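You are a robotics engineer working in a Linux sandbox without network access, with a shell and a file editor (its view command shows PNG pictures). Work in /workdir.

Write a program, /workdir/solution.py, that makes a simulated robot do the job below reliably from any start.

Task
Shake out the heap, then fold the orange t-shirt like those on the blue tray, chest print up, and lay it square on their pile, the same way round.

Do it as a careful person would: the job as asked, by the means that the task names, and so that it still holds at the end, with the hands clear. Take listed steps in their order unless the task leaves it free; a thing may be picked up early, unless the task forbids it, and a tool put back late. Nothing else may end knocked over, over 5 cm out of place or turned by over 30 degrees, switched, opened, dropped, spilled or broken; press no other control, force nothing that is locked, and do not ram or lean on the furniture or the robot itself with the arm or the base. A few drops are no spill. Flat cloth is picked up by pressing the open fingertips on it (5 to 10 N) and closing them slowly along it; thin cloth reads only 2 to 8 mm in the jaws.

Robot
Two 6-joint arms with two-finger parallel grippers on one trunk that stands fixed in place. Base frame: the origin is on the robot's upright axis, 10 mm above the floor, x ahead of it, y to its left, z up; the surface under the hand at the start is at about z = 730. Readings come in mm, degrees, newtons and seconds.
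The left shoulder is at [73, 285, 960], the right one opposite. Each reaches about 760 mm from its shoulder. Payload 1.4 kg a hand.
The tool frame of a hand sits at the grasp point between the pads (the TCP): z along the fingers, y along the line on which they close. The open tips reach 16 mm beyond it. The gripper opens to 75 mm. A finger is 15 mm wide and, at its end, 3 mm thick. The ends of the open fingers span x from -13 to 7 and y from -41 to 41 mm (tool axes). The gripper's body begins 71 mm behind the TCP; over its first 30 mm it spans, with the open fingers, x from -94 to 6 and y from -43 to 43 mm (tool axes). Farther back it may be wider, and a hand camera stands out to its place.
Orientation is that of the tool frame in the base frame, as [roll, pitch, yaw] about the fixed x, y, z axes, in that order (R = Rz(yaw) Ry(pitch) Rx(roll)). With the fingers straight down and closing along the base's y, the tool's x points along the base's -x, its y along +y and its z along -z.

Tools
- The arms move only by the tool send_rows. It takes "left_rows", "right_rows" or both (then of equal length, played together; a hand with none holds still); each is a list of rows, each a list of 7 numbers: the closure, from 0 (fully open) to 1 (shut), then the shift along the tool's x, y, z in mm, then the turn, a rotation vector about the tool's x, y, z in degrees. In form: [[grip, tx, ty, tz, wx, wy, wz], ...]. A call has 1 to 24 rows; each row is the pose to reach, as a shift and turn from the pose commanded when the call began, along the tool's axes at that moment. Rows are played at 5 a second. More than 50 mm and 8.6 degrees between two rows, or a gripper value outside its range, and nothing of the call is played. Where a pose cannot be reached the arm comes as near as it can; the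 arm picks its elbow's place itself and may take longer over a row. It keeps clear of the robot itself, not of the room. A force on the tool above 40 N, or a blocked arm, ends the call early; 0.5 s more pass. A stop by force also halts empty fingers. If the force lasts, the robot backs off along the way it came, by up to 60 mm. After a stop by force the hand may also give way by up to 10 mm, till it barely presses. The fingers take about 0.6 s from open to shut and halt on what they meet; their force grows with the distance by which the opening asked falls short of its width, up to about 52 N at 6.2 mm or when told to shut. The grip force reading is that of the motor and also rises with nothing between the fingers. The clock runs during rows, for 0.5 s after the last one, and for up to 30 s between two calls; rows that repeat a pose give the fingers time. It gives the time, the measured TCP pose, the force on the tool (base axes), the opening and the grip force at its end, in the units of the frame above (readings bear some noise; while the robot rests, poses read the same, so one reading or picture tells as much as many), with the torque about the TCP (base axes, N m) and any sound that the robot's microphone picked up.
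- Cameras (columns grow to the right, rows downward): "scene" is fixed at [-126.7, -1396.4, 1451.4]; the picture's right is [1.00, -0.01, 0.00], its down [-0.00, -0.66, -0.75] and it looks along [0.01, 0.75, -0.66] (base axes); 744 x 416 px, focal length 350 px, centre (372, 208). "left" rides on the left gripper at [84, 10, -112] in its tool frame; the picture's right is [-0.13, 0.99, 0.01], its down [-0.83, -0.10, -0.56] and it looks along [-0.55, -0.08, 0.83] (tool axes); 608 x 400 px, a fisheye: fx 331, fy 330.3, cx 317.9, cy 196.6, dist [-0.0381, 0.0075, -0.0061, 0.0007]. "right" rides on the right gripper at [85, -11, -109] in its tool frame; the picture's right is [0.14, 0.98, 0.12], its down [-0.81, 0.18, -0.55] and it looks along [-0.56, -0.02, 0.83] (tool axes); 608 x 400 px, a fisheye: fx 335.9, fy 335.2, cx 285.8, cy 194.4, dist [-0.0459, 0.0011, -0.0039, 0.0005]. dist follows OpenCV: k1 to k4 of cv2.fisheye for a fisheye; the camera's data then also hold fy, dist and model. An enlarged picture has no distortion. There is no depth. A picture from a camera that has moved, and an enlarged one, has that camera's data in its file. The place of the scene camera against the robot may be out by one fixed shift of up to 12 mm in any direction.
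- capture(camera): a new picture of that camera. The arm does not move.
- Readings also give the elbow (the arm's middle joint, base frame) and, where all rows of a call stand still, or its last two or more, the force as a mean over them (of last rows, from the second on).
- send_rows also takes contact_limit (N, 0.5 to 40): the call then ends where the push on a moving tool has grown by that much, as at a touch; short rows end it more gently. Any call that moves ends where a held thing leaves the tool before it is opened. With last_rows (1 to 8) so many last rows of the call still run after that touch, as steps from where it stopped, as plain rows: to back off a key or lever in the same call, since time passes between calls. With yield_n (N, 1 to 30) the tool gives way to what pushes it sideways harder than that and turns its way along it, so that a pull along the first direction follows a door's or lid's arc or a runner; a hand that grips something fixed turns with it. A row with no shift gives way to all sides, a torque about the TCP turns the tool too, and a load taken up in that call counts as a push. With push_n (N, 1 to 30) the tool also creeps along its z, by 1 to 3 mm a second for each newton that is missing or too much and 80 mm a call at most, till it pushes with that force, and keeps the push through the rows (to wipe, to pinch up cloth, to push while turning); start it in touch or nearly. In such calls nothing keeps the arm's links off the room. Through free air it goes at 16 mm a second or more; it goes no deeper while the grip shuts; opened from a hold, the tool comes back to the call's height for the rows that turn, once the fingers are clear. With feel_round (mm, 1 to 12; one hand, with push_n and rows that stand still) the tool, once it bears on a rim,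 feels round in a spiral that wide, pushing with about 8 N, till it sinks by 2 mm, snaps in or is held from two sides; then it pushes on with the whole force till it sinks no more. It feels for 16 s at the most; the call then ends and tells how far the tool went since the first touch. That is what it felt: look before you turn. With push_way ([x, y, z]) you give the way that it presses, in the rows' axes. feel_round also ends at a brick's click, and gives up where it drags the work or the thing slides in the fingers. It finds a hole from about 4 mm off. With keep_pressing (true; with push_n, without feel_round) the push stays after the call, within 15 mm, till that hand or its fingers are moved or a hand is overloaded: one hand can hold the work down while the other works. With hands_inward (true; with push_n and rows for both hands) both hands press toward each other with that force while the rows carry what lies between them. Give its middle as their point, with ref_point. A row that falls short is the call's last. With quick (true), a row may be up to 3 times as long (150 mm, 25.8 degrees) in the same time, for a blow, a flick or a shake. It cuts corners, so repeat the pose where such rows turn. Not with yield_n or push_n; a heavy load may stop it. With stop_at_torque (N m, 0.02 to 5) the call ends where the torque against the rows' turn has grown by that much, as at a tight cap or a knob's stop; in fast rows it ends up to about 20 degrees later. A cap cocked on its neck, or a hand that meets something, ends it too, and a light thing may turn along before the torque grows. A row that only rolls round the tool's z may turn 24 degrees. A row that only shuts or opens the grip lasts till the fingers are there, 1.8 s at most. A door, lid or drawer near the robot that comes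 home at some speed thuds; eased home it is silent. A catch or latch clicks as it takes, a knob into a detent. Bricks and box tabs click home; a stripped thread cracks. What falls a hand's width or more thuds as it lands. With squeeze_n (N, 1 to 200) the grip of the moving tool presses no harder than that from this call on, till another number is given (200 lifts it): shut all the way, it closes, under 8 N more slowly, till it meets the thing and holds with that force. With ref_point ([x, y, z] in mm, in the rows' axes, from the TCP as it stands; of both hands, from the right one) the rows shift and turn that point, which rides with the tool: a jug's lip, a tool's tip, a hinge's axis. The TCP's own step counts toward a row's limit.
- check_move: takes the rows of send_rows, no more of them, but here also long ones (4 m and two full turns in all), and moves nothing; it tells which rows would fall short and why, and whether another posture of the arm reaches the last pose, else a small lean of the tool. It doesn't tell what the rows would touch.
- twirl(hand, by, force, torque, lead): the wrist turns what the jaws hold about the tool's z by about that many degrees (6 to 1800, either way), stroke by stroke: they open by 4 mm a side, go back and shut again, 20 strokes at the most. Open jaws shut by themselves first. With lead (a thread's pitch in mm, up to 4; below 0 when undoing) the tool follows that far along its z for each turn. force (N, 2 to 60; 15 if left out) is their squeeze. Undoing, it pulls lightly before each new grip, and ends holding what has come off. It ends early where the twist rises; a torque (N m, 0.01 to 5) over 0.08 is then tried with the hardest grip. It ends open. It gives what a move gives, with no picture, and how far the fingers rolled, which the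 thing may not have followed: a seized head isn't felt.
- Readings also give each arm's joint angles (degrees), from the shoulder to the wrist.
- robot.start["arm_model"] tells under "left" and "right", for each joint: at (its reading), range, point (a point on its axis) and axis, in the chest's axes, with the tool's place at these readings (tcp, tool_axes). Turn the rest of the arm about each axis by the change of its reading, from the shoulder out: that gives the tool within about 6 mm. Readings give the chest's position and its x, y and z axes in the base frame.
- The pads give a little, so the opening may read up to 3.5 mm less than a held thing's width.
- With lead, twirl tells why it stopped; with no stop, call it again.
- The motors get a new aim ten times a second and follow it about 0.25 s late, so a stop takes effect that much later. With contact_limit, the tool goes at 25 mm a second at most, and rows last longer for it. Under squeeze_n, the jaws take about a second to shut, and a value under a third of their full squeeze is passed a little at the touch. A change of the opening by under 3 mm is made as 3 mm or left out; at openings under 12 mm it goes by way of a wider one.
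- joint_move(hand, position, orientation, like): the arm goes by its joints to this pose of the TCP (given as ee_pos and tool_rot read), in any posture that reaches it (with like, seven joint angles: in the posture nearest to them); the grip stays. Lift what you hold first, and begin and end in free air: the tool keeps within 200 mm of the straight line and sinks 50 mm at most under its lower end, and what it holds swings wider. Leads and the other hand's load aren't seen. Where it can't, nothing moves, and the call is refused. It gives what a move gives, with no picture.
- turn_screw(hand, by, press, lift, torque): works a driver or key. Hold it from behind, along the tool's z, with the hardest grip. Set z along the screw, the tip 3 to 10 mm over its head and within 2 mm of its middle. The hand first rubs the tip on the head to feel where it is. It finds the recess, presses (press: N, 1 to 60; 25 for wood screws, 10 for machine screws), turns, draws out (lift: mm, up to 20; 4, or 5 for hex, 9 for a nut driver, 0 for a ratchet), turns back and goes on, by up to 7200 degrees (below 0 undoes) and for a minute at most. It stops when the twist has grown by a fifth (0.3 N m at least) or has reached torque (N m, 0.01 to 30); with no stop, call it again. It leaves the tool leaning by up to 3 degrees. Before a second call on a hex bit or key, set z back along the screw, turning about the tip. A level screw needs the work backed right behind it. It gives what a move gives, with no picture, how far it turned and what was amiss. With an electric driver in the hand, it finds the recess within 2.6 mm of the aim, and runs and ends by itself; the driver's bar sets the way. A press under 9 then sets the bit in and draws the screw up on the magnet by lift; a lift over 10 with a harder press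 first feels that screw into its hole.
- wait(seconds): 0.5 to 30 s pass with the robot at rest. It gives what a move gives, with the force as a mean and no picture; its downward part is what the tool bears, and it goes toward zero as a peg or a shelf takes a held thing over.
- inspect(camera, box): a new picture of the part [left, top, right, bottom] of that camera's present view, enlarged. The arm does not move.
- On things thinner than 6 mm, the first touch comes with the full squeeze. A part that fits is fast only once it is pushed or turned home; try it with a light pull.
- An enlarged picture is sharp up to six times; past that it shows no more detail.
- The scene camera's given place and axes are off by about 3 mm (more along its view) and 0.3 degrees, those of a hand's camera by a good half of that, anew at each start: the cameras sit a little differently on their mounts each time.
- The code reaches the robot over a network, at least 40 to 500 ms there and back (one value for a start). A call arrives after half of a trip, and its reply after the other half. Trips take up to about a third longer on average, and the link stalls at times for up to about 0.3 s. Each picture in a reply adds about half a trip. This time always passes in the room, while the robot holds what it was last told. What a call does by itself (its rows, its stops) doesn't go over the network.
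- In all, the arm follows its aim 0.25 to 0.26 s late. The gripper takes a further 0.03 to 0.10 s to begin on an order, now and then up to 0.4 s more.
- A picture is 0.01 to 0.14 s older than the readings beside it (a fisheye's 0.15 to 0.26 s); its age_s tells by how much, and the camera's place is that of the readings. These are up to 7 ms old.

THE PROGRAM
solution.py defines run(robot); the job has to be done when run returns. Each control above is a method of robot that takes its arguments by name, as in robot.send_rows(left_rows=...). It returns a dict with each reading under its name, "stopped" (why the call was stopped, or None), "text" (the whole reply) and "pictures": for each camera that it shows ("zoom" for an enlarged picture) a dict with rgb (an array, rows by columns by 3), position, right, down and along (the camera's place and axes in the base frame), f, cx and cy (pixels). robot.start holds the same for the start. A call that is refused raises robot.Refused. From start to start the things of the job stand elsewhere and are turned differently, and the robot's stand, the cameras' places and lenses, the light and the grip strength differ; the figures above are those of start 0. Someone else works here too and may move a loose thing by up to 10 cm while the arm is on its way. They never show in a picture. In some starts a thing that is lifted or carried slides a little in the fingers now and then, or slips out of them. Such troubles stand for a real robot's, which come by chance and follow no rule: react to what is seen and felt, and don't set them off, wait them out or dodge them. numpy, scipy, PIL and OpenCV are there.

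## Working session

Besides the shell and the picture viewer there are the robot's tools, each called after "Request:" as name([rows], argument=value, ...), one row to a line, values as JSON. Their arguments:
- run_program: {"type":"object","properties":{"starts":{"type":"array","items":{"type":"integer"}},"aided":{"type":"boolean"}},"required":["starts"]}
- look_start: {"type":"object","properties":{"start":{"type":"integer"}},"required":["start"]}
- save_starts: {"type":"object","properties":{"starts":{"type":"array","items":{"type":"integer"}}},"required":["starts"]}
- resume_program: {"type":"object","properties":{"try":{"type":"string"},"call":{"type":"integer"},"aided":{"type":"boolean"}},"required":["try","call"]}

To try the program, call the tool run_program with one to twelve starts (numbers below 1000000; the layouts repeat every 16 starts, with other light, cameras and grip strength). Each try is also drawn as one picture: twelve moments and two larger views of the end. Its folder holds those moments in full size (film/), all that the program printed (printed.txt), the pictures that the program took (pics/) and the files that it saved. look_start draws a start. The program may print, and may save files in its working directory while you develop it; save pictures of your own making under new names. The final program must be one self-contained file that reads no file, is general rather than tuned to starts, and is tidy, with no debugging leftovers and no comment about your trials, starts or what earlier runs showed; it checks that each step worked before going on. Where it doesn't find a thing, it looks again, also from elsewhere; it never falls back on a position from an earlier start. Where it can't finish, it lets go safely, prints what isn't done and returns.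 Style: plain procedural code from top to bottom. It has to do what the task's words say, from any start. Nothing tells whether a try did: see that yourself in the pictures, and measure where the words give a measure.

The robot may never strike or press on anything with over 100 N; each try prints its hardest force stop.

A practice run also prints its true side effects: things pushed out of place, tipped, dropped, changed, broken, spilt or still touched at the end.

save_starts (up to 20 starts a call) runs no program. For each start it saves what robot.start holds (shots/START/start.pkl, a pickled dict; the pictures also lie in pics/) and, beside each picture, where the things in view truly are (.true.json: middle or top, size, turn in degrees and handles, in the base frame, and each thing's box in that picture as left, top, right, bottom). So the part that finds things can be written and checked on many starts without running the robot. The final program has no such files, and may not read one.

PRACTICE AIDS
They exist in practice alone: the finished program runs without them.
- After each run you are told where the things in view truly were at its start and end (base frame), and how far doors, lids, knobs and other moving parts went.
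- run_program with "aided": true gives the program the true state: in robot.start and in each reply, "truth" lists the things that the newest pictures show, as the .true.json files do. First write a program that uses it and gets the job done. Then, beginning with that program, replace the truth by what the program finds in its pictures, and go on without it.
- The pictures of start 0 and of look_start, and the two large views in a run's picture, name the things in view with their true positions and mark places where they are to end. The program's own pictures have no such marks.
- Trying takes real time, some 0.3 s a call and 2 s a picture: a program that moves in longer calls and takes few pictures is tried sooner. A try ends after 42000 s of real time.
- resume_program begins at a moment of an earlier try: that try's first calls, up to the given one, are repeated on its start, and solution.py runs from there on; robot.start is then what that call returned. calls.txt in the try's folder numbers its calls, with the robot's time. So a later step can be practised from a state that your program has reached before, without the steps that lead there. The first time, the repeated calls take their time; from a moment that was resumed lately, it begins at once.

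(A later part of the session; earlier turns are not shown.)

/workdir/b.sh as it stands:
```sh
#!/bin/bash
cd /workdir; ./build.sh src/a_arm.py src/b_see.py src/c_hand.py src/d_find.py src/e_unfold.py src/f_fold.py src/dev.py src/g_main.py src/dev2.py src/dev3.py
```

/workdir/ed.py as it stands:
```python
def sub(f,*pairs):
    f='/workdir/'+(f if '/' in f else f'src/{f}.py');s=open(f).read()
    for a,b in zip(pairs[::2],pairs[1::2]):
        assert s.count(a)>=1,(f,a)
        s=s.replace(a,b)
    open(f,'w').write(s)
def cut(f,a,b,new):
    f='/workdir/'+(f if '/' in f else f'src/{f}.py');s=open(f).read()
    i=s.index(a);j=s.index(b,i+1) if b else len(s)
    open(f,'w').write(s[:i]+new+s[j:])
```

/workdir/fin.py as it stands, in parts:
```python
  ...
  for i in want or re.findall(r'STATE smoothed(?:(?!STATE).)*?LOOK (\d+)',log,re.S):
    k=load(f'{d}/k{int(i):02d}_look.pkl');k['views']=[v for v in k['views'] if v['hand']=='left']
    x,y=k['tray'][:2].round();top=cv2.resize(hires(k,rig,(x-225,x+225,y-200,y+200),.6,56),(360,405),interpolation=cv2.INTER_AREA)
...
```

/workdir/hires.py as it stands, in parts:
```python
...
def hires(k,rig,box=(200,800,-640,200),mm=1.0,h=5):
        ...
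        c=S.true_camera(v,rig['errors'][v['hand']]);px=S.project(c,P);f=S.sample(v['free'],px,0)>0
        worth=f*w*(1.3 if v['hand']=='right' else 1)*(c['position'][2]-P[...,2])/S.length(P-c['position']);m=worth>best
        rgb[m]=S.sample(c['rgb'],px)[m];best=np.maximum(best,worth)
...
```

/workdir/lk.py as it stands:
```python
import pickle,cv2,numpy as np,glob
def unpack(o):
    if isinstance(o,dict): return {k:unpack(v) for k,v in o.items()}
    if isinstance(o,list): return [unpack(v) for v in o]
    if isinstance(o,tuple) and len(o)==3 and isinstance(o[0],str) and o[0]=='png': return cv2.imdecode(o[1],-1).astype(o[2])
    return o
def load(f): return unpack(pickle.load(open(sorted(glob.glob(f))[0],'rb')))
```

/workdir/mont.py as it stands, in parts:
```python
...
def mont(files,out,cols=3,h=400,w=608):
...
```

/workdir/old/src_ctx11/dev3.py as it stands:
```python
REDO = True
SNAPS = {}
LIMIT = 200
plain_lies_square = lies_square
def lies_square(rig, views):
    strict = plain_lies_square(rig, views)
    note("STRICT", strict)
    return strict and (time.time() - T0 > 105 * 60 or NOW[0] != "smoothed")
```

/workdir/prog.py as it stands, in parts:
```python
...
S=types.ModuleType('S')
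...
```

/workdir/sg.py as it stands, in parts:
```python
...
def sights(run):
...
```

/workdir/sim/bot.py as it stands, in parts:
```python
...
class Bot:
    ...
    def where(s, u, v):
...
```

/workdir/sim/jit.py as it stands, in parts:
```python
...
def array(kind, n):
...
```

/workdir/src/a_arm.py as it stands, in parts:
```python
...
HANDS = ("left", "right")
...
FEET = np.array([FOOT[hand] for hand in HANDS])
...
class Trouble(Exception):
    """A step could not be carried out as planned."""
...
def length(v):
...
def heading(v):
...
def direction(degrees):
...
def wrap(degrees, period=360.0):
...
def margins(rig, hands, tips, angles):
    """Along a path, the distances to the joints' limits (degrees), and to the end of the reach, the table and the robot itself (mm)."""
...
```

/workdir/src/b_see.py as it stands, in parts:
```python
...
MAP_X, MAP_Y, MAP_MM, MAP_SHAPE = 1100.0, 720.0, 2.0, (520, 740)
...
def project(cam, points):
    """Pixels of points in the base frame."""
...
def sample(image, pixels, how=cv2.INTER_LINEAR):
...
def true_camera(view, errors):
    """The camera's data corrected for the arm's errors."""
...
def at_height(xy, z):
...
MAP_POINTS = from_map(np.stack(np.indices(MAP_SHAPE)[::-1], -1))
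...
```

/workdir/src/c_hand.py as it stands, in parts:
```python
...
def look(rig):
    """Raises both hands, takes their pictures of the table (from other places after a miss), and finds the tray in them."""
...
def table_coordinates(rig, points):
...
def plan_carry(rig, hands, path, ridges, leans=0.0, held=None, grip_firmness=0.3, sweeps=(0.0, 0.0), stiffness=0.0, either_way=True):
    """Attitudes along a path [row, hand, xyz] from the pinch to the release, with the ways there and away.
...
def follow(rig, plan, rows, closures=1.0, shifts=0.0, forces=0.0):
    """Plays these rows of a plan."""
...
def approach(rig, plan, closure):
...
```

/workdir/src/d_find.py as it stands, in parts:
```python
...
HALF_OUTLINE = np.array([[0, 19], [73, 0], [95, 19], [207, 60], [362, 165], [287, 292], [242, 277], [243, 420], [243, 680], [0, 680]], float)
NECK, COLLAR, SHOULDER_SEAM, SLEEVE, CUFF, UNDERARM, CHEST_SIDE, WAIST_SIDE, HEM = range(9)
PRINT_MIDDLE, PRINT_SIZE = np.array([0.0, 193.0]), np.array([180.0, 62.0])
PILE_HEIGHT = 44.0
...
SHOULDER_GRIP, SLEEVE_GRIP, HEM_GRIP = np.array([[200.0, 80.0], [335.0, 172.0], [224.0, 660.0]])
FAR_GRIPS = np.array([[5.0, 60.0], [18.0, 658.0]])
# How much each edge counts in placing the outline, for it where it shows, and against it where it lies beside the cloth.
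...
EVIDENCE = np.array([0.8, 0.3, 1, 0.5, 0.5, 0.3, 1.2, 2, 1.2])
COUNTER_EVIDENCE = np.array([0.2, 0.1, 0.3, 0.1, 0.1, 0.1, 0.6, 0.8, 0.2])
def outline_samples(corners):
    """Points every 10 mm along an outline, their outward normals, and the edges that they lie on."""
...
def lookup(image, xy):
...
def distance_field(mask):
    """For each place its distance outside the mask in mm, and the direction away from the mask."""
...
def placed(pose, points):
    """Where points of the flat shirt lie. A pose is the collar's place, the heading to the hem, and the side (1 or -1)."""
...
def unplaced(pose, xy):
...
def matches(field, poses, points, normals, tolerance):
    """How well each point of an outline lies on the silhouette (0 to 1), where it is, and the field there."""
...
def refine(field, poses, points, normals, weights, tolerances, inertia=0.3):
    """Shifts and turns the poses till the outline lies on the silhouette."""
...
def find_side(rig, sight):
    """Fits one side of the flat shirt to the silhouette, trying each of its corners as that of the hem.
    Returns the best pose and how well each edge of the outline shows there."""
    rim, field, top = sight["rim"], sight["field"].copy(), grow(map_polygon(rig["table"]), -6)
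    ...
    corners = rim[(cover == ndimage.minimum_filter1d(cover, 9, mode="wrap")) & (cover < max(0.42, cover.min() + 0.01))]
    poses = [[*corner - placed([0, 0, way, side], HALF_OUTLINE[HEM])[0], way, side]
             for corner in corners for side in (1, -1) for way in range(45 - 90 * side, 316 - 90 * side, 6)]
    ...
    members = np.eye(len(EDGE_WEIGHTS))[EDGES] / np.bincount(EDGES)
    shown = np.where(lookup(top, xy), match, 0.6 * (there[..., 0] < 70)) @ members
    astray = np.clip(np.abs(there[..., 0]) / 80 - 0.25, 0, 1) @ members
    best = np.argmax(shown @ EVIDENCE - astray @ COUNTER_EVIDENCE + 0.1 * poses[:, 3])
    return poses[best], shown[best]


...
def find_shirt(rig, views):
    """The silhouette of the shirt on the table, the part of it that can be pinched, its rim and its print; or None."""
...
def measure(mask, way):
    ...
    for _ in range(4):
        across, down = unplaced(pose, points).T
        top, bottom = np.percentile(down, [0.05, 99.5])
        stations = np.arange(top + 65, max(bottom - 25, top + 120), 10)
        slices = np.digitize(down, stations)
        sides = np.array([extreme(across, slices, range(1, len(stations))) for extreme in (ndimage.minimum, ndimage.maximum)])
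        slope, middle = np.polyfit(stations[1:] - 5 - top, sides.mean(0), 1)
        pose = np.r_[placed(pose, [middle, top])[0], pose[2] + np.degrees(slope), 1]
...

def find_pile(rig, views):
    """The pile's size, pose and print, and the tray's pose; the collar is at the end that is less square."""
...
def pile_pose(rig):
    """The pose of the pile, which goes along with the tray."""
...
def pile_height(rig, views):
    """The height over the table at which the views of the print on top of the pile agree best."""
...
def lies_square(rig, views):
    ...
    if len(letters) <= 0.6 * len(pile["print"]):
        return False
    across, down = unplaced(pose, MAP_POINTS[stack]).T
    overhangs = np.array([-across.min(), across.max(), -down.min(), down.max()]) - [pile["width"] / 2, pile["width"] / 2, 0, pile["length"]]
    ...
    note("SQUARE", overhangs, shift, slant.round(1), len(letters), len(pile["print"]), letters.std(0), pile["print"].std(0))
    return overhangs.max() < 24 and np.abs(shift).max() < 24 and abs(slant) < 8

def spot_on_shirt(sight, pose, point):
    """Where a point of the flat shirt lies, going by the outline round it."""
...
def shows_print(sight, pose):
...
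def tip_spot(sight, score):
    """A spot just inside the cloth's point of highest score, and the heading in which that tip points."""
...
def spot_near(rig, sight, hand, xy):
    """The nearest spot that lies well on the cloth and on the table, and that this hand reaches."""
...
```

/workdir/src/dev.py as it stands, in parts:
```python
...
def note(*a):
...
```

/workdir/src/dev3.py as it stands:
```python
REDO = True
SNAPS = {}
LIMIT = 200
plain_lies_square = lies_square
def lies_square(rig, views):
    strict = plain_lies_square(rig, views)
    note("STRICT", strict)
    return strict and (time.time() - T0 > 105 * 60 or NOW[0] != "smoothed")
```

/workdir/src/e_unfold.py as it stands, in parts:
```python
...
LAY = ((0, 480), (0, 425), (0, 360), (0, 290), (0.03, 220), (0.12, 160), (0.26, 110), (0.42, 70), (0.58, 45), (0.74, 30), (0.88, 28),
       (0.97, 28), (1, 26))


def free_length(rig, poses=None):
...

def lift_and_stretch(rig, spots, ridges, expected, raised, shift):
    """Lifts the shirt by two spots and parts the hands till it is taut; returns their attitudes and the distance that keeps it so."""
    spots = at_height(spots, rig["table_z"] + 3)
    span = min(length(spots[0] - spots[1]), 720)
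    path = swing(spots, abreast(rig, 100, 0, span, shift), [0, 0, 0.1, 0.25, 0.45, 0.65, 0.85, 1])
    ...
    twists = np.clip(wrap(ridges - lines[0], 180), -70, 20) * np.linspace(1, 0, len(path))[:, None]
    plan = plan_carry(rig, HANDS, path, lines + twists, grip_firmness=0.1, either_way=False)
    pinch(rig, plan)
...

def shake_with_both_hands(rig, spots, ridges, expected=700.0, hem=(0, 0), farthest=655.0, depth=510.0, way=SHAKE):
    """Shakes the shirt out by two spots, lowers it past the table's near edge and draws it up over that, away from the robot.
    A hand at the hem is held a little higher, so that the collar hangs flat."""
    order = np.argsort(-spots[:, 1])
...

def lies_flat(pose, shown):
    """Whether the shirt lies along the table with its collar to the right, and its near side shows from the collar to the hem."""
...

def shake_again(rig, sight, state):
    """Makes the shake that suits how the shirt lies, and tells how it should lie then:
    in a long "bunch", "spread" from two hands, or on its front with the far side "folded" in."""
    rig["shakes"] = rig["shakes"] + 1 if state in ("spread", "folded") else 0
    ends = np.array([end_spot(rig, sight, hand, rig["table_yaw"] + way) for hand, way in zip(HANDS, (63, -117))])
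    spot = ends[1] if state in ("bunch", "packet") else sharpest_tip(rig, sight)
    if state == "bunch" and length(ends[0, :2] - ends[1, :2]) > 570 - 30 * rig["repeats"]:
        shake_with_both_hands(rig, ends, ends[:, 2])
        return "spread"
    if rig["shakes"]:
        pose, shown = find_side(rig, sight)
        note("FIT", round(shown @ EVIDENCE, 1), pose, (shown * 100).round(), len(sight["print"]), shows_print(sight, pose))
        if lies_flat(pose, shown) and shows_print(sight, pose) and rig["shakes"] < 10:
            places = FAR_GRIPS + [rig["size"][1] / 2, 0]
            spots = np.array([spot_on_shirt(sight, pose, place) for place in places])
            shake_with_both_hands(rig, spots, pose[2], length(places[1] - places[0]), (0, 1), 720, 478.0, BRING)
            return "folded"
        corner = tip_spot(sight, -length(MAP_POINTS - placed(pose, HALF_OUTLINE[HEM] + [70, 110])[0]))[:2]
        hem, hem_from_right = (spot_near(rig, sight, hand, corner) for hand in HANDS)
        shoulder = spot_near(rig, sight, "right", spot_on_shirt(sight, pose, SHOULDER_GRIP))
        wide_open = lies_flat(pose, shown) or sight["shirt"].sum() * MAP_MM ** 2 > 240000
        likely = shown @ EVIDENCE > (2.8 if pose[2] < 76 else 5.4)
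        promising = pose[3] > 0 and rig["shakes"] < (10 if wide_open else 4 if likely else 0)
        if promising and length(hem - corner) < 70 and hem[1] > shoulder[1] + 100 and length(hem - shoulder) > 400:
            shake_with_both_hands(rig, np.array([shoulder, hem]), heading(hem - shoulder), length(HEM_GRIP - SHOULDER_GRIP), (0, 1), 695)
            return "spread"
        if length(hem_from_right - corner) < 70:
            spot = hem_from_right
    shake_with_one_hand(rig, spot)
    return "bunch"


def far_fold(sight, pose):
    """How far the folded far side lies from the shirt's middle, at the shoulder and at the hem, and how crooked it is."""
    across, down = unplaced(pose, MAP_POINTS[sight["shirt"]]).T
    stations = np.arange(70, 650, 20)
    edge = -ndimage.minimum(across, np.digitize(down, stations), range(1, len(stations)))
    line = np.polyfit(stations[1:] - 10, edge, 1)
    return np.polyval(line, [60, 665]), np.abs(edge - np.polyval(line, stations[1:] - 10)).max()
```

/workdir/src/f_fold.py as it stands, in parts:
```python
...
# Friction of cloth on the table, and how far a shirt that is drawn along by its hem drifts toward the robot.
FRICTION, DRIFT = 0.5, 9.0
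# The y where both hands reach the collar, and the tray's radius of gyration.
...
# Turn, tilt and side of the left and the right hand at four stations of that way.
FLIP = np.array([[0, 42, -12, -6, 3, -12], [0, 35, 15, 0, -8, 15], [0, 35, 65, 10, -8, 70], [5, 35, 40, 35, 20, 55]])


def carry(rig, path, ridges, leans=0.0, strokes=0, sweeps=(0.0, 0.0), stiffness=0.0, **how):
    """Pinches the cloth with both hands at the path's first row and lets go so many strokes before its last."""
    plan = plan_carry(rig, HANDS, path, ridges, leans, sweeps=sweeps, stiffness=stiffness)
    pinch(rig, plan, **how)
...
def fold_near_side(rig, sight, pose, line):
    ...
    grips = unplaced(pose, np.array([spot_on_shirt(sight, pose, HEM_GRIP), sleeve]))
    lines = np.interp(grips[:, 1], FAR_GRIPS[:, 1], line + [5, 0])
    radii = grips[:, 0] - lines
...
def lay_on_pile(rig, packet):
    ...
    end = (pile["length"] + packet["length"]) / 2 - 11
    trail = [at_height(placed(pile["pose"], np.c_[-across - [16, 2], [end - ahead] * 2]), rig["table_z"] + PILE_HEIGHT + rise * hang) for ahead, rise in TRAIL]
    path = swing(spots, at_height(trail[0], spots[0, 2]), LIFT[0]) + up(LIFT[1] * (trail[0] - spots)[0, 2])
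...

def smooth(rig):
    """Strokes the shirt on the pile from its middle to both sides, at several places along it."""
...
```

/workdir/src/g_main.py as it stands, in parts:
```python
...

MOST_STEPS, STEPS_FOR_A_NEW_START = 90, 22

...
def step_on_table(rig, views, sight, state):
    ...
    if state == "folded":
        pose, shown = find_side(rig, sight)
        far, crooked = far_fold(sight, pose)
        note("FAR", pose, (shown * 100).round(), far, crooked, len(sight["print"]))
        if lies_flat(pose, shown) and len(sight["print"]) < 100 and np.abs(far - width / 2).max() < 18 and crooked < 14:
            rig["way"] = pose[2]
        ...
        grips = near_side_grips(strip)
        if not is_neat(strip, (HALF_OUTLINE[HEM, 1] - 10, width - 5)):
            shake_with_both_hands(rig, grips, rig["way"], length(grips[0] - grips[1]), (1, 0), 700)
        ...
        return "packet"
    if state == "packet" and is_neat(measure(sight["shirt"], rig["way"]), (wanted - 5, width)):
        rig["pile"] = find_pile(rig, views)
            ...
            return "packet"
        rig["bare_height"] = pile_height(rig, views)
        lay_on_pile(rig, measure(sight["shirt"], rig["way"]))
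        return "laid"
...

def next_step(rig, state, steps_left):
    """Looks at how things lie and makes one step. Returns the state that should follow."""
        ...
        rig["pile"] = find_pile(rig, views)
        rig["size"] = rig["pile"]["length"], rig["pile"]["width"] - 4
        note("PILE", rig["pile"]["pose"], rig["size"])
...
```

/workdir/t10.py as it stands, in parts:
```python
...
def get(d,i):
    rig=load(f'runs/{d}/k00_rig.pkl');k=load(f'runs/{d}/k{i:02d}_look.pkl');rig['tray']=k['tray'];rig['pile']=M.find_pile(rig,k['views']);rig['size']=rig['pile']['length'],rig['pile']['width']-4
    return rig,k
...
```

```bash
cd /workdir && export OMP_NUM_THREADS=1 && cat > e1.py <<'E'
from ed import *
sub('d_find','''PRINT_MIDDLE, PRINT_SIZE''','''COLLAR_OUTLINE = np.vstack([HALF_OUTLINE[2:0:-1] * [-1, 1], HALF_OUTLINE[:4]])
HEM_CORNER = HALF_OUTLINE[HEM] - [[0, 160], [0, 0], [160, 0]]
PRINT_MIDDLE, PRINT_SIZE''',
'NECK, COLLAR, SHOULDER_SEAM, SLEEVE, CUFF, UNDERARM, CHEST_SIDE, WAIST_SIDE, HEM = range(9)\n','HEM = HALF_OUTLINE[8]\n',
'HALF_OUTLINE[HEM]','HEM','[[5.0, 60.0], [18.0, 658.0]]','[[8.0, 60.0], [22.0, 658.0]]',
'Returns the best pose and how well each edge of the outline shows there.','Returns the best pose and how much speaks for it.',
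'''    shown = np.where(lookup(top, xy), match, 0.6 * (there[..., 0] < 70)) @ members
    astray = np.clip(np.abs(there[..., 0]) / 80 - 0.25, 0, 1) @ members
    best = np.argmax(shown @ EVIDENCE - astray @ COUNTER_EVIDENCE + 0.1 * poses[:, 3])
    return poses[best], shown[best]
''','''    shown = np.where(lookup(top, xy), match, 0.6 * (there[..., 0] < 70)) @ members @ EVIDENCE
    astray = np.clip(np.abs(there[..., 0]) / 80 - 0.25, 0, 1) @ members @ COUNTER_EVIDENCE
    best = np.argmax(shown - astray + 0.1 * poses[:, 3])
    return poses[best], shown[best]


def find_part(sight, pose, corners):
    """The pose near this one that suits a part of the outline best, and how well that part shows (0 to 1)."""
    points, normals, _ = outline_samples(corners)
    poses = [np.r_[place, pose[2:]] for place in placed(pose, np.mgrid[-48:49:12, -20:21:20].reshape(2, -1).T)]
    poses = refine(sight["field"], poses, points, normals, np.ones(len(points)), (20, 14, 10, 8, 6, 6))
    shown = matches(sight["field"], poses, points, normals, 7)[0].mean(-1)
    return poses[np.argmax(shown)], shown.max()


def side_lines(mask, pose, stations):
    """How far across the cloth begins and ends between these stations along the shirt."""
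    across, down = unplaced(pose, MAP_POINTS[mask]).T
    return np.array(ndimage.extrema(across, np.digitize(down, stations), range(1, len(stations)))[:2])


def recognise(rig, sight):
    """The spread shirt's pose, the pose by its near hem corner alone, how much speaks for them, and whether it lies flat:
    along the table with its collar to the right, and with its near side and sleeve spread out."""
    pose, evidence = find_side(rig, sight)
    (collar, collar_shown), (hem, hem_shown) = (find_part(sight, pose, part) for part in (COLLAR_OUTLINE, HEM_CORNER))
    flat = pose[3] > 0 and min(collar_shown, hem_shown) > 0.7
    if flat:
        diagonal = placed(hem, HEM)[0] - collar[:2]
        pose = np.r_[collar[:2], heading(diagonal) - heading(HEM[::-1]), 1]
        sleeve, _, *side = side_lines(sight["shirt"], pose, [100, 250, *range(320, 560, 20)])[1] - HEM[0]
        flat = (abs(wrap(pose[2] - 90)) < 25 and abs(wrap(collar[2] - pose[2])) < 9 and abs(length(diagonal) - length(HEM)) < 55
                and sleeve > 60 and -55 < min(side) and max(side) < 30)
    return pose, hem, evidence, flat
''',
'''        across, down = unplaced(pose, points).T
        top, bottom = np.percentile(down, [0.05, 99.5])
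''','''        top, bottom = np.percentile(unplaced(pose, points)[:, 1], [0.05, 99.5])
''',
'''        slices = np.digitize(down, stations)
        sides = np.array([extreme(across, slices, range(1, len(stations))) for extreme in (ndimage.minimum, ndimage.maximum)])
''','''        sides = side_lines(mask, pose, stations)
''',
'''def lies_square(rig, views):
    """Whether nothing sticks out over the pile's edges, and the whole print shows over that of the shirt below."""''',
'''def judge_top_shirt(rig, views):
    """How far the top shirt's shoulders lie beside the pile's, and whether it lies square:
    with nothing sticking out over the pile's edges, and its whole print over that of the shirt below."""''',
'''        return False
    across''','''        return 0.0, False
    across''',
'''    return overhangs.max() < 24''','''    return 0.8 * (overhangs[1] - overhangs[0]) + 2.5 * slant, overhangs.max() < 24''')
cut('e_unfold','def lies_flat','def far_fold','''def shake_again(rig, sight, state):
    """Makes the shake that suits how the shirt lies, and tells how it should lie then: in a long "bunch",
    such a bunch "reversed" with its hem to the right, "spread" from two hands, or on its front with the far side "folded" in."""
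    rig["shakes"] = rig["shakes"] + 1 if state in ("spread", "folded") else 0
    ends = np.array([end_spot(rig, sight, hand, rig["table_yaw"] + way) for hand, way in zip(HANDS, (63, -117))])
    spot = ends[1] if state in ("bunch", "reversed", "packet") else sharpest_tip(rig, sight)
    if state == "bunch" and length(ends[0, :2] - ends[1, :2]) > 570 - 30 * rig["repeats"]:
        shake_with_both_hands(rig, ends, ends[:, 2])
        return "spread"
    if rig["shakes"]:
        pose, hem_pose, evidence, flat = recognise(rig, sight)
        note("FIT", round(evidence, 1), pose, hem_pose, flat, len(sight["print"]), shows_print(sight, pose))
        if flat and shows_print(sight, pose) and rig["shakes"] <= MOST_SHAKES:
            places = FAR_GRIPS + [rig["size"][1] / 2, 0]
            spots = np.array([spot_on_shirt(sight, *pair) for pair in zip((pose, hem_pose), places)])
            shake_with_both_hands(rig, spots, pose[2], length(places[1] - places[0]), (0, 1), 720, depth=478.0, way=BRING)
            return "folded"
        corner = tip_spot(sight, -length(MAP_POINTS - placed(pose, HEM + [70, 110])[0]))[:2]
        hem, hem_from_right = (spot_near(rig, sight, hand, corner) for hand in HANDS)
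        shoulder = spot_near(rig, sight, "right", spot_on_shirt(sight, pose, SHOULDER_GRIP))
        wide_open = flat or sight["shirt"].sum() * MAP_MM ** 2 > 240000
        likely = evidence > (2.8 if pose[2] < 76 else 5.4)
        promising = pose[3] > 0 and rig["shakes"] < (MOST_SHAKES if wide_open else 4 if likely else 0)
        if promising and length(hem - corner) < 70 and hem[1] > shoulder[1] + 100 and length(hem - shoulder) > 400:
            shake_with_both_hands(rig, np.array([shoulder, hem]), heading(hem - shoulder), length(HEM_GRIP - SHOULDER_GRIP), (0, 1), 695, 22.0)
            return "spread"
        if rig["shakes"] > 5:
            shake_with_one_hand(rig, shoulder)
            return "reversed"
        if length(hem_from_right - corner) < 70:
            spot = hem_from_right
    shake_with_one_hand(rig, spot)
    return "bunch"


''')
sub('e_unfold','''    across, down = unplaced(pose, MAP_POINTS[sight["shirt"]]).T
    stations = np.arange(70, 650, 20)
    edge = -ndimage.minimum(across, np.digitize(down, stations), range(1, len(stations)))
''','''    stations = np.arange(70, 650, 20)
    edge = -side_lines(sight["shirt"], pose, stations)[0]
''','''       (0.97, 28), (1, 26))
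''','''       (0.97, 28), (1, 26))
MOST_SHAKES = 9
''',
'def lift_and_stretch(rig, spots, ridges, expected, raised, shift):','def lift_and_stretch(rig, spots, ridges, expected, raised, shift, sweeps):',
'''    spots = at_height(spots, rig["table_z"] + 3)
    span''','''    spots = at_height(spots[:, :2] - sweeps, rig["table_z"] + 3)
    span''','grip_firmness=0.1, either_way=False','grip_firmness=0.1, sweeps=sweeps, either_way=False',
'farthest=655.0, depth','farthest=655.0, sweep=0.0, depth',
'''    A hand at the hem is held a little higher, so that the collar hangs flat."""''','''    A hand at the hem sweeps both layers in from the near side, and is held a little higher, so that the collar hangs flat."""''',
'expected, raised, shift)\n    near','expected, raised, shift, sweep * hem[:, None] * direction(ridges + 90))\n    near')
sub('f_fold','0.5, 9.0','0.5, 11.0','line + [5, 0]','line + [13, 8]','-across - [16, 2]','-across - [9, -5]')
cut('f_fold','def smooth',None,'''def rub(rig, spots, heights, pulls, presses):
    """Takes both shut hands along spots of the pile, at these heights over it and with these forces across it and down."""
    pose = pile_pose(rig)
    across = direction(pose[2] + 90)
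    path = at_height(placed(pose, spots), rig["table_z"] + PILE_HEIGHT + heights[:, None])
    plan = plan_carry(rig, HANDS, path, heading(path - FEET), np.outer([25, -25], across), grip_firmness=0.06)
    approach(rig, plan, 1)
    follow(rig, plan, slice(1, None), forces=np.pad(at_height(pulls[..., None] * across, -presses[:, None]), [(3, 4), (0, 0), (0, 0)]))


def slide_square(rig, offset):
    """Presses on the chest of the shirt on the pile and slides it sideways, to take away its offset."""
    shares, heights, pulls, presses = SLIDE.T
    spots = [[-70, 100], [70, 100]] + np.outer(shares, [offset, 0])[:, None]
    rub(rig, spots, heights, np.outer(pulls, [-np.sign(offset)] * 2), presses)


def smooth(rig):
    """Strokes the shirt on the pile from its middle to both sides, at four places along it."""
    stations = np.linspace([62, 100], rig["pile"]["length"] - 35, 4)
    outs, heights, pulls, presses = np.tile(STROKE, (len(stations), 1)).T
    spots = np.stack([np.outer(outs, [-1, 1]), np.repeat(stations, len(STROKE), 0)], -1)
    rub(rig, spots, heights, np.outer(pulls, [-1, 1]), presses)
''')
sub('f_fold','''[5, 35, 40, 35, 20, 55]])
''','''[5, 35, 40, 35, 20, 55]])
# Rubbing on the pile: distance from its middle (or share of the shirt's offset), height, pull and push.
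STROKE = np.array([[78, 45, 0, 0], [78, 12, 0, 0], [78, -2, 0, 2], [90, -2, 1, 2.5], [104, -2, 2, 2.5], [115, -2, 2, 2], [119, 12, 0, 0], [115, 45, 0, 0]])
SLIDE = np.array([[1, 45, 0, 0], [1, 12, 0, 0], [1, -2, 0, 3], [1, -2, 0, 5], [0.55, -2, 2, 5], [0.1, -2, 3, 5], [-0.3, -2, 3, 5], [-0.3, -2, 3, 4],
                  [-0.3, 12, 0, 0], [-0.3, 45, 0, 0]])
''')
sub('g_main','''        pose, shown = find_side(rig, sight)
''','''        pose, _, _, flat = recognise(rig, sight)
''','(shown * 100).round()','flat','if lies_flat(pose, shown) and','if flat and','HALF_OUTLINE[HEM, 1]','HEM[1]','(wanted - 5, width)','(wanted - 5, width + 3)',
'rig["pile"]["width"] - 4','rig["pile"]["width"]',
'''        rig["bare_height"] = pile_height(rig, views)
''','''        rig.update(bare_height=pile_height(rig, views), slides=0)
''')
cut('g_main','def next_step','def job','''def step_on_pile(rig, views, state, steps_left):
    """Squares and smooths the shirt on the pile, or takes it off again if that does not help. Returns the state that should follow."""
    offset, square = judge_top_shirt(rig, views)
    if square and pile_height(rig, views) < rig["bare_height"] + 10:
        raise Trouble("the shirt is neither on the table nor on the pile")
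    if 11 + 2 * rig["slides"] < abs(offset) < 75 and rig["slides"] < MOST_SLIDES:
        slide_square(rig, np.clip(offset, -40, 40))
        rig["slides"] += 1
        return "laid"
    if state != "smoothed" and (square or state == "laid"):
        smooth(rig)
        return "smoothed"
    if square or steps_left < STEPS_FOR_A_NEW_START:
        return "done" if square else "askew"
    shake_with_one_hand(rig, placed(pile_pose(rig), [60, rig["size"][0] - 90])[0], PILE_HEIGHT + 2)
    return "bunch"


def next_step(rig, state, steps_left):
    """Looks at how things lie and makes one step. Returns the state that should follow."""
    views = look(rig)
    if "pile" not in rig:
        rig["pile"] = find_pile(rig, views)
        rig["size"] = rig["pile"]["length"], rig["pile"]["width"]
        note("PILE", rig["pile"]["pose"], rig["size"])
    sight = find_shirt(rig, views)
    if sight is not None:
        return step_on_table(rig, views, sight, state)
    if rig["bare_height"] is None:
        raise Trouble("the loose shirt is not in sight")
    return step_on_pile(rig, views, state, steps_left)


''')
sub('g_main','MOST_STEPS, STEPS_FOR_A_NEW_START = 90, 22','MOST_STEPS, STEPS_FOR_A_NEW_START, MOST_SLIDES = 90, 22, 4')
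sub('dev2','rig["pile"]["width"] - 4','rig["pile"]["width"]')
open('src/dev3.py','w').write('''REDO = True
SNAPS = {}
LIMIT = 60
RESUME = dict(run="031_start39", state="laid", pile="031_start39/k10", rig={"bare_height": 30, "slides": 0})
plain_judge = judge_top_shirt
def judge_top_shirt(rig, views):
    offset, square = plain_judge(rig, views)
    note("STRICT", offset, square)
    return offset, square and NOW[0] != "smoothed"
def step_on_table(*a):
    return "askew"
''')
E
python e1.py; ./b.sh; cat > t21.py <<'E'
from t10 import *
rig,k=get('031_start39',10);k=load('runs/031_start39/k11_look.pkl');rig['tray']=k['tray'];rig.update(bare_height=30,slides=0)
M.approach=lambda*a:0
M.follow=lambda rig,plan,rows,**k:print(plan['path'][4:-4].reshape(-1,6).round(),plan['angles'][6].round(),M.margins(rig,M.HANDS,plan['path'],plan['angles']).min(-1).round(),k['forces'].shape,len(plan['path']))
print(M.judge_top_shirt(rig,k['views']),M.step_on_pile(rig,k['views'],'laid',50))
E
python t21.py; cat > w6.py <<'E'
from sg import *
from multiprocessing import Pool
def one(a):
    key,s=a;s['field']=S.distance_field(s['shirt']);p,h,e,f=S.recognise(s['rig'],s)
    return f,S.unplaced(p,np.array([s['truth']['neck'][:2]]))[0,0],S.shows_print(s,p),S.far_fold(s,p)
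J=[((run,*k),s) for run in('026','027','030','031') for k,s in sights(run).items() if s['state'] in('spread','folded') and s['truth']]
with Pool(4) as p:N=p.map(one,J)
R=pickle.load(open('v/w3.pkl','rb'))
print([[sum(n[0]==a and r['flat']==b for r,n in zip(R,N)) for a in(0,1)] for b in(0,1)])
for u in(0,1):print(u,np.percentile([n[1] for n in N if n[0] and n[2]==u],[0,3,10,50,90,97,100]))
for r,n in zip(R,N):
    if r['flat'] and not n[0] and(r['up'] or r['st']=='f'):print(r['key'],r['st'],'a%d b%d L%d dt%d n%d'%(r['a']*100,r['b']*100,r['L'],r['dt'],r['neck'][0]),r['side'].astype(int),r['sleeve'])
E
python w6.py
```

```text
[[626. 282. 818. 583. 149. 818.]
 [626. 282. 785. 583. 149. 785.]
 [626. 282. 771. 583. 149. 771.]
 [626. 282. 771. 583. 149. 771.]
 [622. 268. 771. 578. 135. 771.]
 [617. 255. 771. 574. 121. 771.]
 [613. 242. 771. 570. 109. 771.]
 [613. 242. 771. 570. 109. 771.]
 [613. 242. 785. 570. 109. 785.]
 [613. 242. 818. 570. 109. 818.]] [[  6.  21. -25.]
 [ 36.  47.  14.]] [ 8. 10. 11. 10. 10. 12. 10.  9. 10. 10. 10. 10. 10. 10. 10. 10. 10.  8.] (17, 2, 3) 18
(np.float64(-31.743045858233717), np.False_) laid
[[np.int64(242), np.int64(32)], [np.int64(17), np.int64(113)]]
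0 [-24. -16.  -4.   5.  14.  22.  47.]
1 [-19. -15. -12.  -4.   1.   4.   5.]
('027', 3, 9) s a93 b95 L-18 dt3 n0 [ 4  5  0 -3] 1060
('030', 16, 9) s a89 b95 L-6 dt3 n-3 [-4 -4 -5 -4] 7816
('030', 19, 7) s a66 b90 L-29 dt2 n0 [-17  -5  -5  -5] 7004
('031', 30, 44) f a84 b88 L-18 dt-3 n33 [ 37 -35 -29 -17] 12568
('031', 30, 57) s a59 b83 L-35 dt-2 n7 [ 11 -17 -16 -14] 9940
('031', 35, 9) s a93 b96 L-8 dt4 n-1 [5 3 1 0] 3628
```

```bash
cd /workdir && export OMP_NUM_THREADS=1 && python w4.py "r['key'] in(('027',3,9),('030',16,9),('030',19,7),('031',35,9),('031',38,13),('031',38,14),('031',38,15),('031',38,16),('031',38,9),('031',38,10),('031',38,11),('031',38,12))"
```

```text
12
```

View /workdir/v/m.jpg

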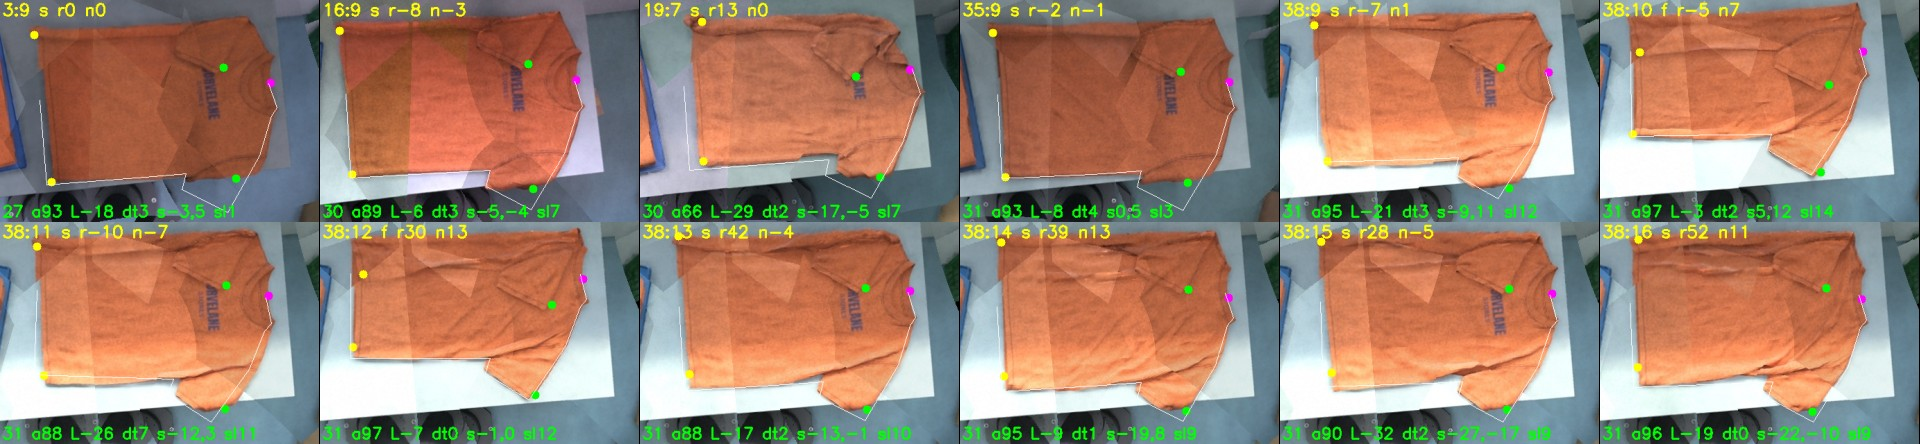

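```bash
cd /workdir && export OMP_NUM_THREADS=1 && cat > e1.py <<'E'
from ed import *
sub('d_find','hem_shown) > 0.7','hem_shown) > 0.65','''        flat = (abs(wrap(pose[2] - 90))''','''        room = table_coordinates(rig, placed(pose, [HEM[0], 170]))[0, 0]
        flat = (abs(wrap(pose[2] - 90))''','sleeve > 60 and','sleeve > min(55, room - 15) and')
E
python e1.py; ./b.sh; python w6.py
```

```text
[[np.int64(239), np.int64(35)], [np.int64(9), np.int64(121)]]
0 [-24. -15.  -3.   5.  14.  24.  47.]
1 [-36. -17. -12.  -4.   1.   5.  13.]
('031', 30, 44) f a84 b88 L-18 dt-3 n33 [ 37 -35 -29 -17] 12568
('031', 30, 57) s a59 b83 L-35 dt-2 n7 [ 11 -17 -16 -14] 9940
```

Request:
resume_program(try="031_start39", call=203, aided=true)

```text
start 39: the program ran to its end; ended at 503 s after 93 calls; force stops 0; side effects: shirt tray was pushed out of place; picture: runs/032_start39/film.png
truly, at the start (base frame, mm): orange t-shirt middle [402.0, -309.0, 769.0], its own corners (two of the hem, then the upper outer ends) [[428.0, -239.0, 742.0], [443.0, -349.0, 734.0], [345.0, -357.0, 733.0], [502.0, -269.0, 733.0]], the middle of its top edge [368.0, -430.0, 737.0], 14% lying open; folded orange t-shirt middle [563.0, 301.0, 765.0]; folded orange t-shirt middle [556.0, 296.0, 746.0]
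truly, at the end (base frame, mm): orange t-shirt middle [528.0, -194.0, 752.0], its own corners (two of the hem, then the upper outer ends) [[425.0, -400.0, 754.0], [399.0, -295.0, 734.0], [542.0, -173.0, 761.0], [593.0, -352.0, 733.0]], the middle of its top edge [425.0, -216.0, 764.0], 23% lying open
Not done: the shirt is on the pile, but not smooth and square on it.
```

```bash
cd /workdir && export OMP_NUM_THREADS=1 && grep -E "STATE|SQUARE|STRICT|TROUBLE|HEIGHT|PLAN" runs/032_start39/log.txt | cut -c1-150; cat > pl2.py <<'E'
"""pl2.py dir first: truth of the top shirt in the true tray's frame, round the top pile shirt's middle"""
import sys,glob,pickle,numpy as np
def show(d,first=0):
  for f in sorted(glob.glob(f'runs/{d}/k*_look.pkl')):
    if int(f.split('/k')[1].split('_')[0])<first:continue
    k=pickle.load(open(f,'rb'));T=k['truth'];t=T['orange t-shirt'];P=sorted((v for q,v in T.items() if q.startswith('folded')),key=lambda v:-v['top_z']);p=P[0]
    if np.hypot(*(np.array(t['centre'])-p['centre'])[:2])>150:continue
    a=np.radians(T['shirt tray']['yaw']+90);R=np.array([[-np.sin(a),np.cos(a)],[np.cos(a),np.sin(a)]])
    g=lambda q:' '.join('%d,%d'%tuple(x) for x in np.atleast_2d((np.array(q)[...,:2]-p['centre'][:2])@R))
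    c=sorted(t['corners'],key=lambda q:tuple(((np.array(q[:2])-t['centre'][:2])@R<0)[::-1]))
    print(f[5:-9],'mid',g(t['centre']),'|',g(c),'| neck',g(t['neck']),'hem',g(t['own_corners'][:2]),'th %d'%(t['top_z']-p['top_z']),'| tray',g(T['shirt tray']['centre']))
if __name__=='__main__':show(sys.argv[1],int(sys.argv[2]))
E
python pl2.py 032_start39 0; python fin.py 032 39:1:2:3:4:5 >/dev/null
```

```text
STATE laid None calls 2
TRAY [533.8 199.1 -18.2   1. ] calls 15 HEIGHT 61.0
SQUARE [33.5  3.8 15.4 13.1] [ -5.8 -13.4] -2.8 858 891 [41.7  8.8] [44.5  7.8]
STRICT -30.768698856932094 False
PLAN rub 18 8.0 17 0 [625.5 280.2 818.3 582.6 147.  818.3] [  8.5  21.4 -24.1  35.2  47.6  13.1] [613.3 242.2 818.3 570.4 108.9 818.3] [  0.7  20.6 -2
STATE laid None calls 17
TRAY [533.8 200.1 -18.5   1. ] calls 30 HEIGHT 79.0
SQUARE [25.2  4.8 12.7  6.6] [ 19.5 -21.2] -1.4 755 891 [41.1  7.9] [44.5  7.8]
STRICT -19.897951135659195 False
PLAN rub 18 8.0 17 0 [622.5 270.4 818.3 579.  137.4 818.3] [  7.4  20.9 -24.1  35.1  45.2  13.2] [614.5 245.9 818.3 571.  112.8 818.3] [  1.   20.8 -2
STATE laid None calls 32
TRAY [534.8 200.1 -18.5   1. ] calls 45 HEIGHT 77.0
SQUARE [23.6  4.5 13.6  7.6] [ 33.4 -21. ] -3.9 690 891 [39.5  8.2] [44.5  7.8]
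STRICT -24.972429755697448 False
PLAN rub 18 8.0 17 0 [625.1 275.3 818.3 581.6 142.2 818.3] [  8.1  21.4 -24.1  35.1  46.6  13.1] [615.  244.4 818.3 571.5 111.4 818.3] [  1.   20.9 -2
STATE laid None calls 47
TRAY [534.8 200.1 -18.5   1. ] calls 60 HEIGHT 77.0
SQUARE [21.7 14.1 14.8  7.6] [ 48.7 -22.3] -2.5 637 891 [38.2  7.5] [44.5  7.8]
STRICT -12.22977636962608 False
PLAN rub 40 8.0 4 53 [656.  247.3 818.3 571.3 110.9 818.3] [  7.9  27.4 -24.4  34.4  39.6  13.7] [436.  358.2 818.3 364.5 139.6 818.3] [  9.6  -0.7 -2
STATE smoothed None calls 63
TRAY [533.8 200.1 -18.5   1. ] calls 76 HEIGHT 73.0
SQUARE [30.  13.7 18.3  6.7] [ 39.8 -14.9] 3.2 803 891 [44.4  7.4] [44.5  7.8]
STRICT -4.8945830966149995 False
PLAN shake_with_one_hand 38 6.0 15 0 [432.8 174.8 775.3] [38.1 27.8  0. ] [597.7 -49.4 757.3] [ 4.9 16.8 30.2]
STATE bunch None calls 80
TRAY [533.8 201.1 -18.5   1. ] calls 93 HEIGHT 23.0
032_start39/k01 mid 24,-22 | 159,138 -102,156 125,-179 -123,-142 | neck 38,170 hem 153,90 -54,101 th 43 | tray -4,0
032_start39/k02 mid 13,-19 | 78,180 -127,152 126,-174 -125,-142 | neck 9,165 hem 147,96 -66,99 th 48 | tray -2,0
032_start39/k03 mid 9,-16 | 65,182 -131,157 126,-170 -126,-142 | neck -1,167 hem 144,98 -70,101 th 50 | tray -1,0
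032_start39/k04 mid 3,-15 | 137,106 -145,153 137,-154 -126,-143 | neck -19,167 hem 144,99 -80,101 th 51 | tray -1,0
032_start39/k05 mid 8,-16 | 117,141 -143,150 148,-152 -129,-156 | neck -14,166 hem 146,98 -79,99 th 31 | tray -1,0
```

View /workdir/v/m.jpg

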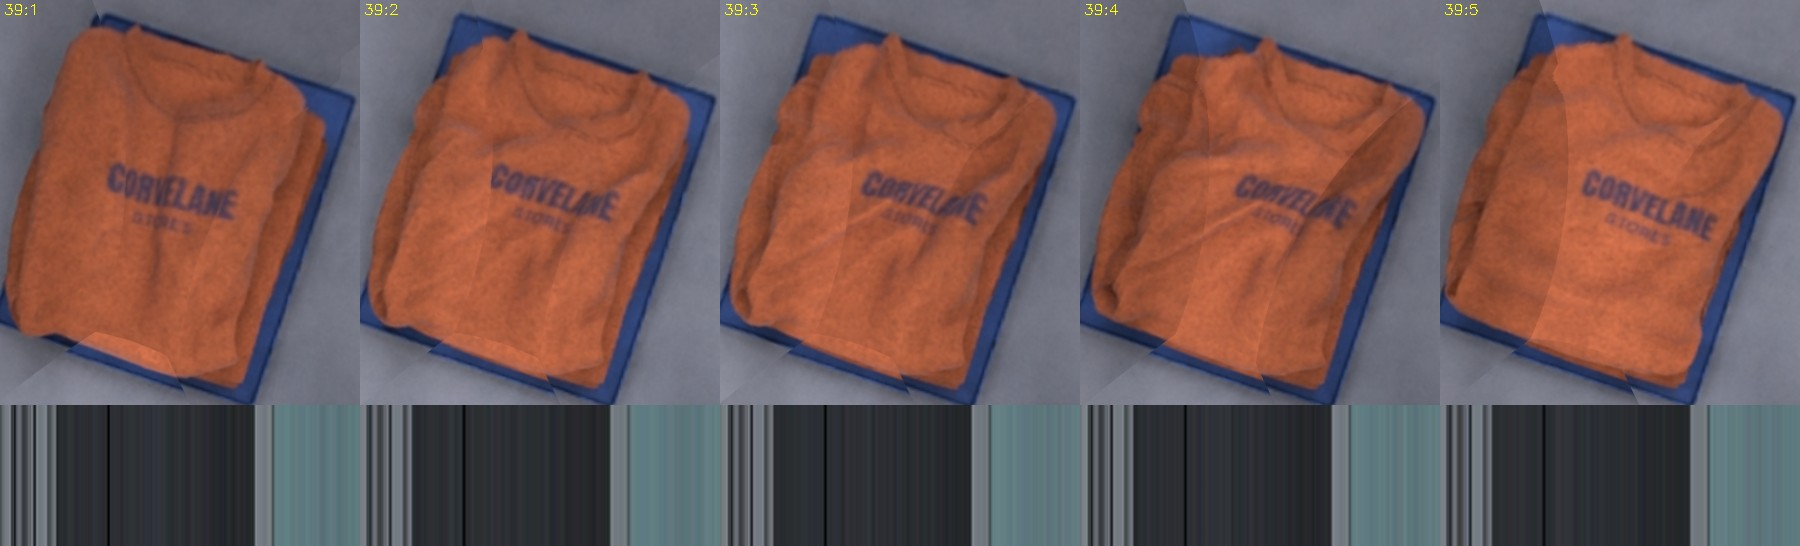

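```bash
cd /workdir && export OMP_NUM_THREADS=1 && python -c "
import pickle
for i in(1,5,6):
  T=pickle.load(open('runs/032_start39/k%02d_look.pkl'%i,'rb'))['truth'];print([(v['centre'],v.get('yaw')) for n,v in T.items() if n!='orange t-shirt'])
"; cat > fin2.py <<'E'
"""fin2.py run_start:k,... cols: stack from the view over the tray, in the tray's frame"""
import sys
from hires import *
from mont import mont
ims=[]
for a in sys.argv[1].split(','):
  n,*ks=a.split(':');d='runs/'+n.replace('_','_start');rig=load(d+'/k00_rig.pkl')
  for i in ks:
    k=load(f'{d}/k{int(i):02d}_look.pkl');t=k['tray'];A,B=np.meshgrid(np.arange(195,-195,-1.),np.arange(210,-210,-1.))
    P=S.at_height(S.placed(t,np.c_[A.ravel(),B.ravel()]),rig['table_z']+50).reshape(A.shape+(3,))
    C=[(v,S.true_camera(v,rig['errors'][v['hand']])) for v in k['views'] if v['hand']=='left']
    v,c=max(C,key=lambda vc:(S.sample(vc[0]['free'],S.project(vc[1],P),0)>0).mean()*1500-np.hypot(*(vc[1]['position'][:2]-t[:2])))
    im=S.sample(c['rgb'],S.project(c,P))[...,::-1].astype(np.float32);im=np.clip(im+2*(cv2.GaussianBlur(im,(0,0),1)-cv2.GaussianBlur(im,(0,0),8)).mean(-1,keepdims=True),0,255).astype(np.uint8).copy()
    cv2.putText(im,f'{n}:{i}',(3,14),0,.5,(0,255,255),1);ims.append(im)
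mont(ims,'v/m.jpg',min(5,len(ims)),420,390)
E
python fin2.py 030_25:18:19,031_35:15:16,031_26:25:26,030_23:19,030_29:19,031_47:17,031_24:24
```

```text
[([535.0, 211.0, 764.0], None), ([528.0, 207.0, 745.0], None), ([534.0, 207.0, 738.0], -109.0)]
[([534.0, 209.0, 760.0], None), ([528.0, 206.0, 744.0], None), ([534.0, 207.0, 738.0], -109.0)]
[([534.0, 209.0, 760.0], None), ([528.0, 206.0, 744.0], None), ([534.0, 207.0, 738.0], -109.0)]
```

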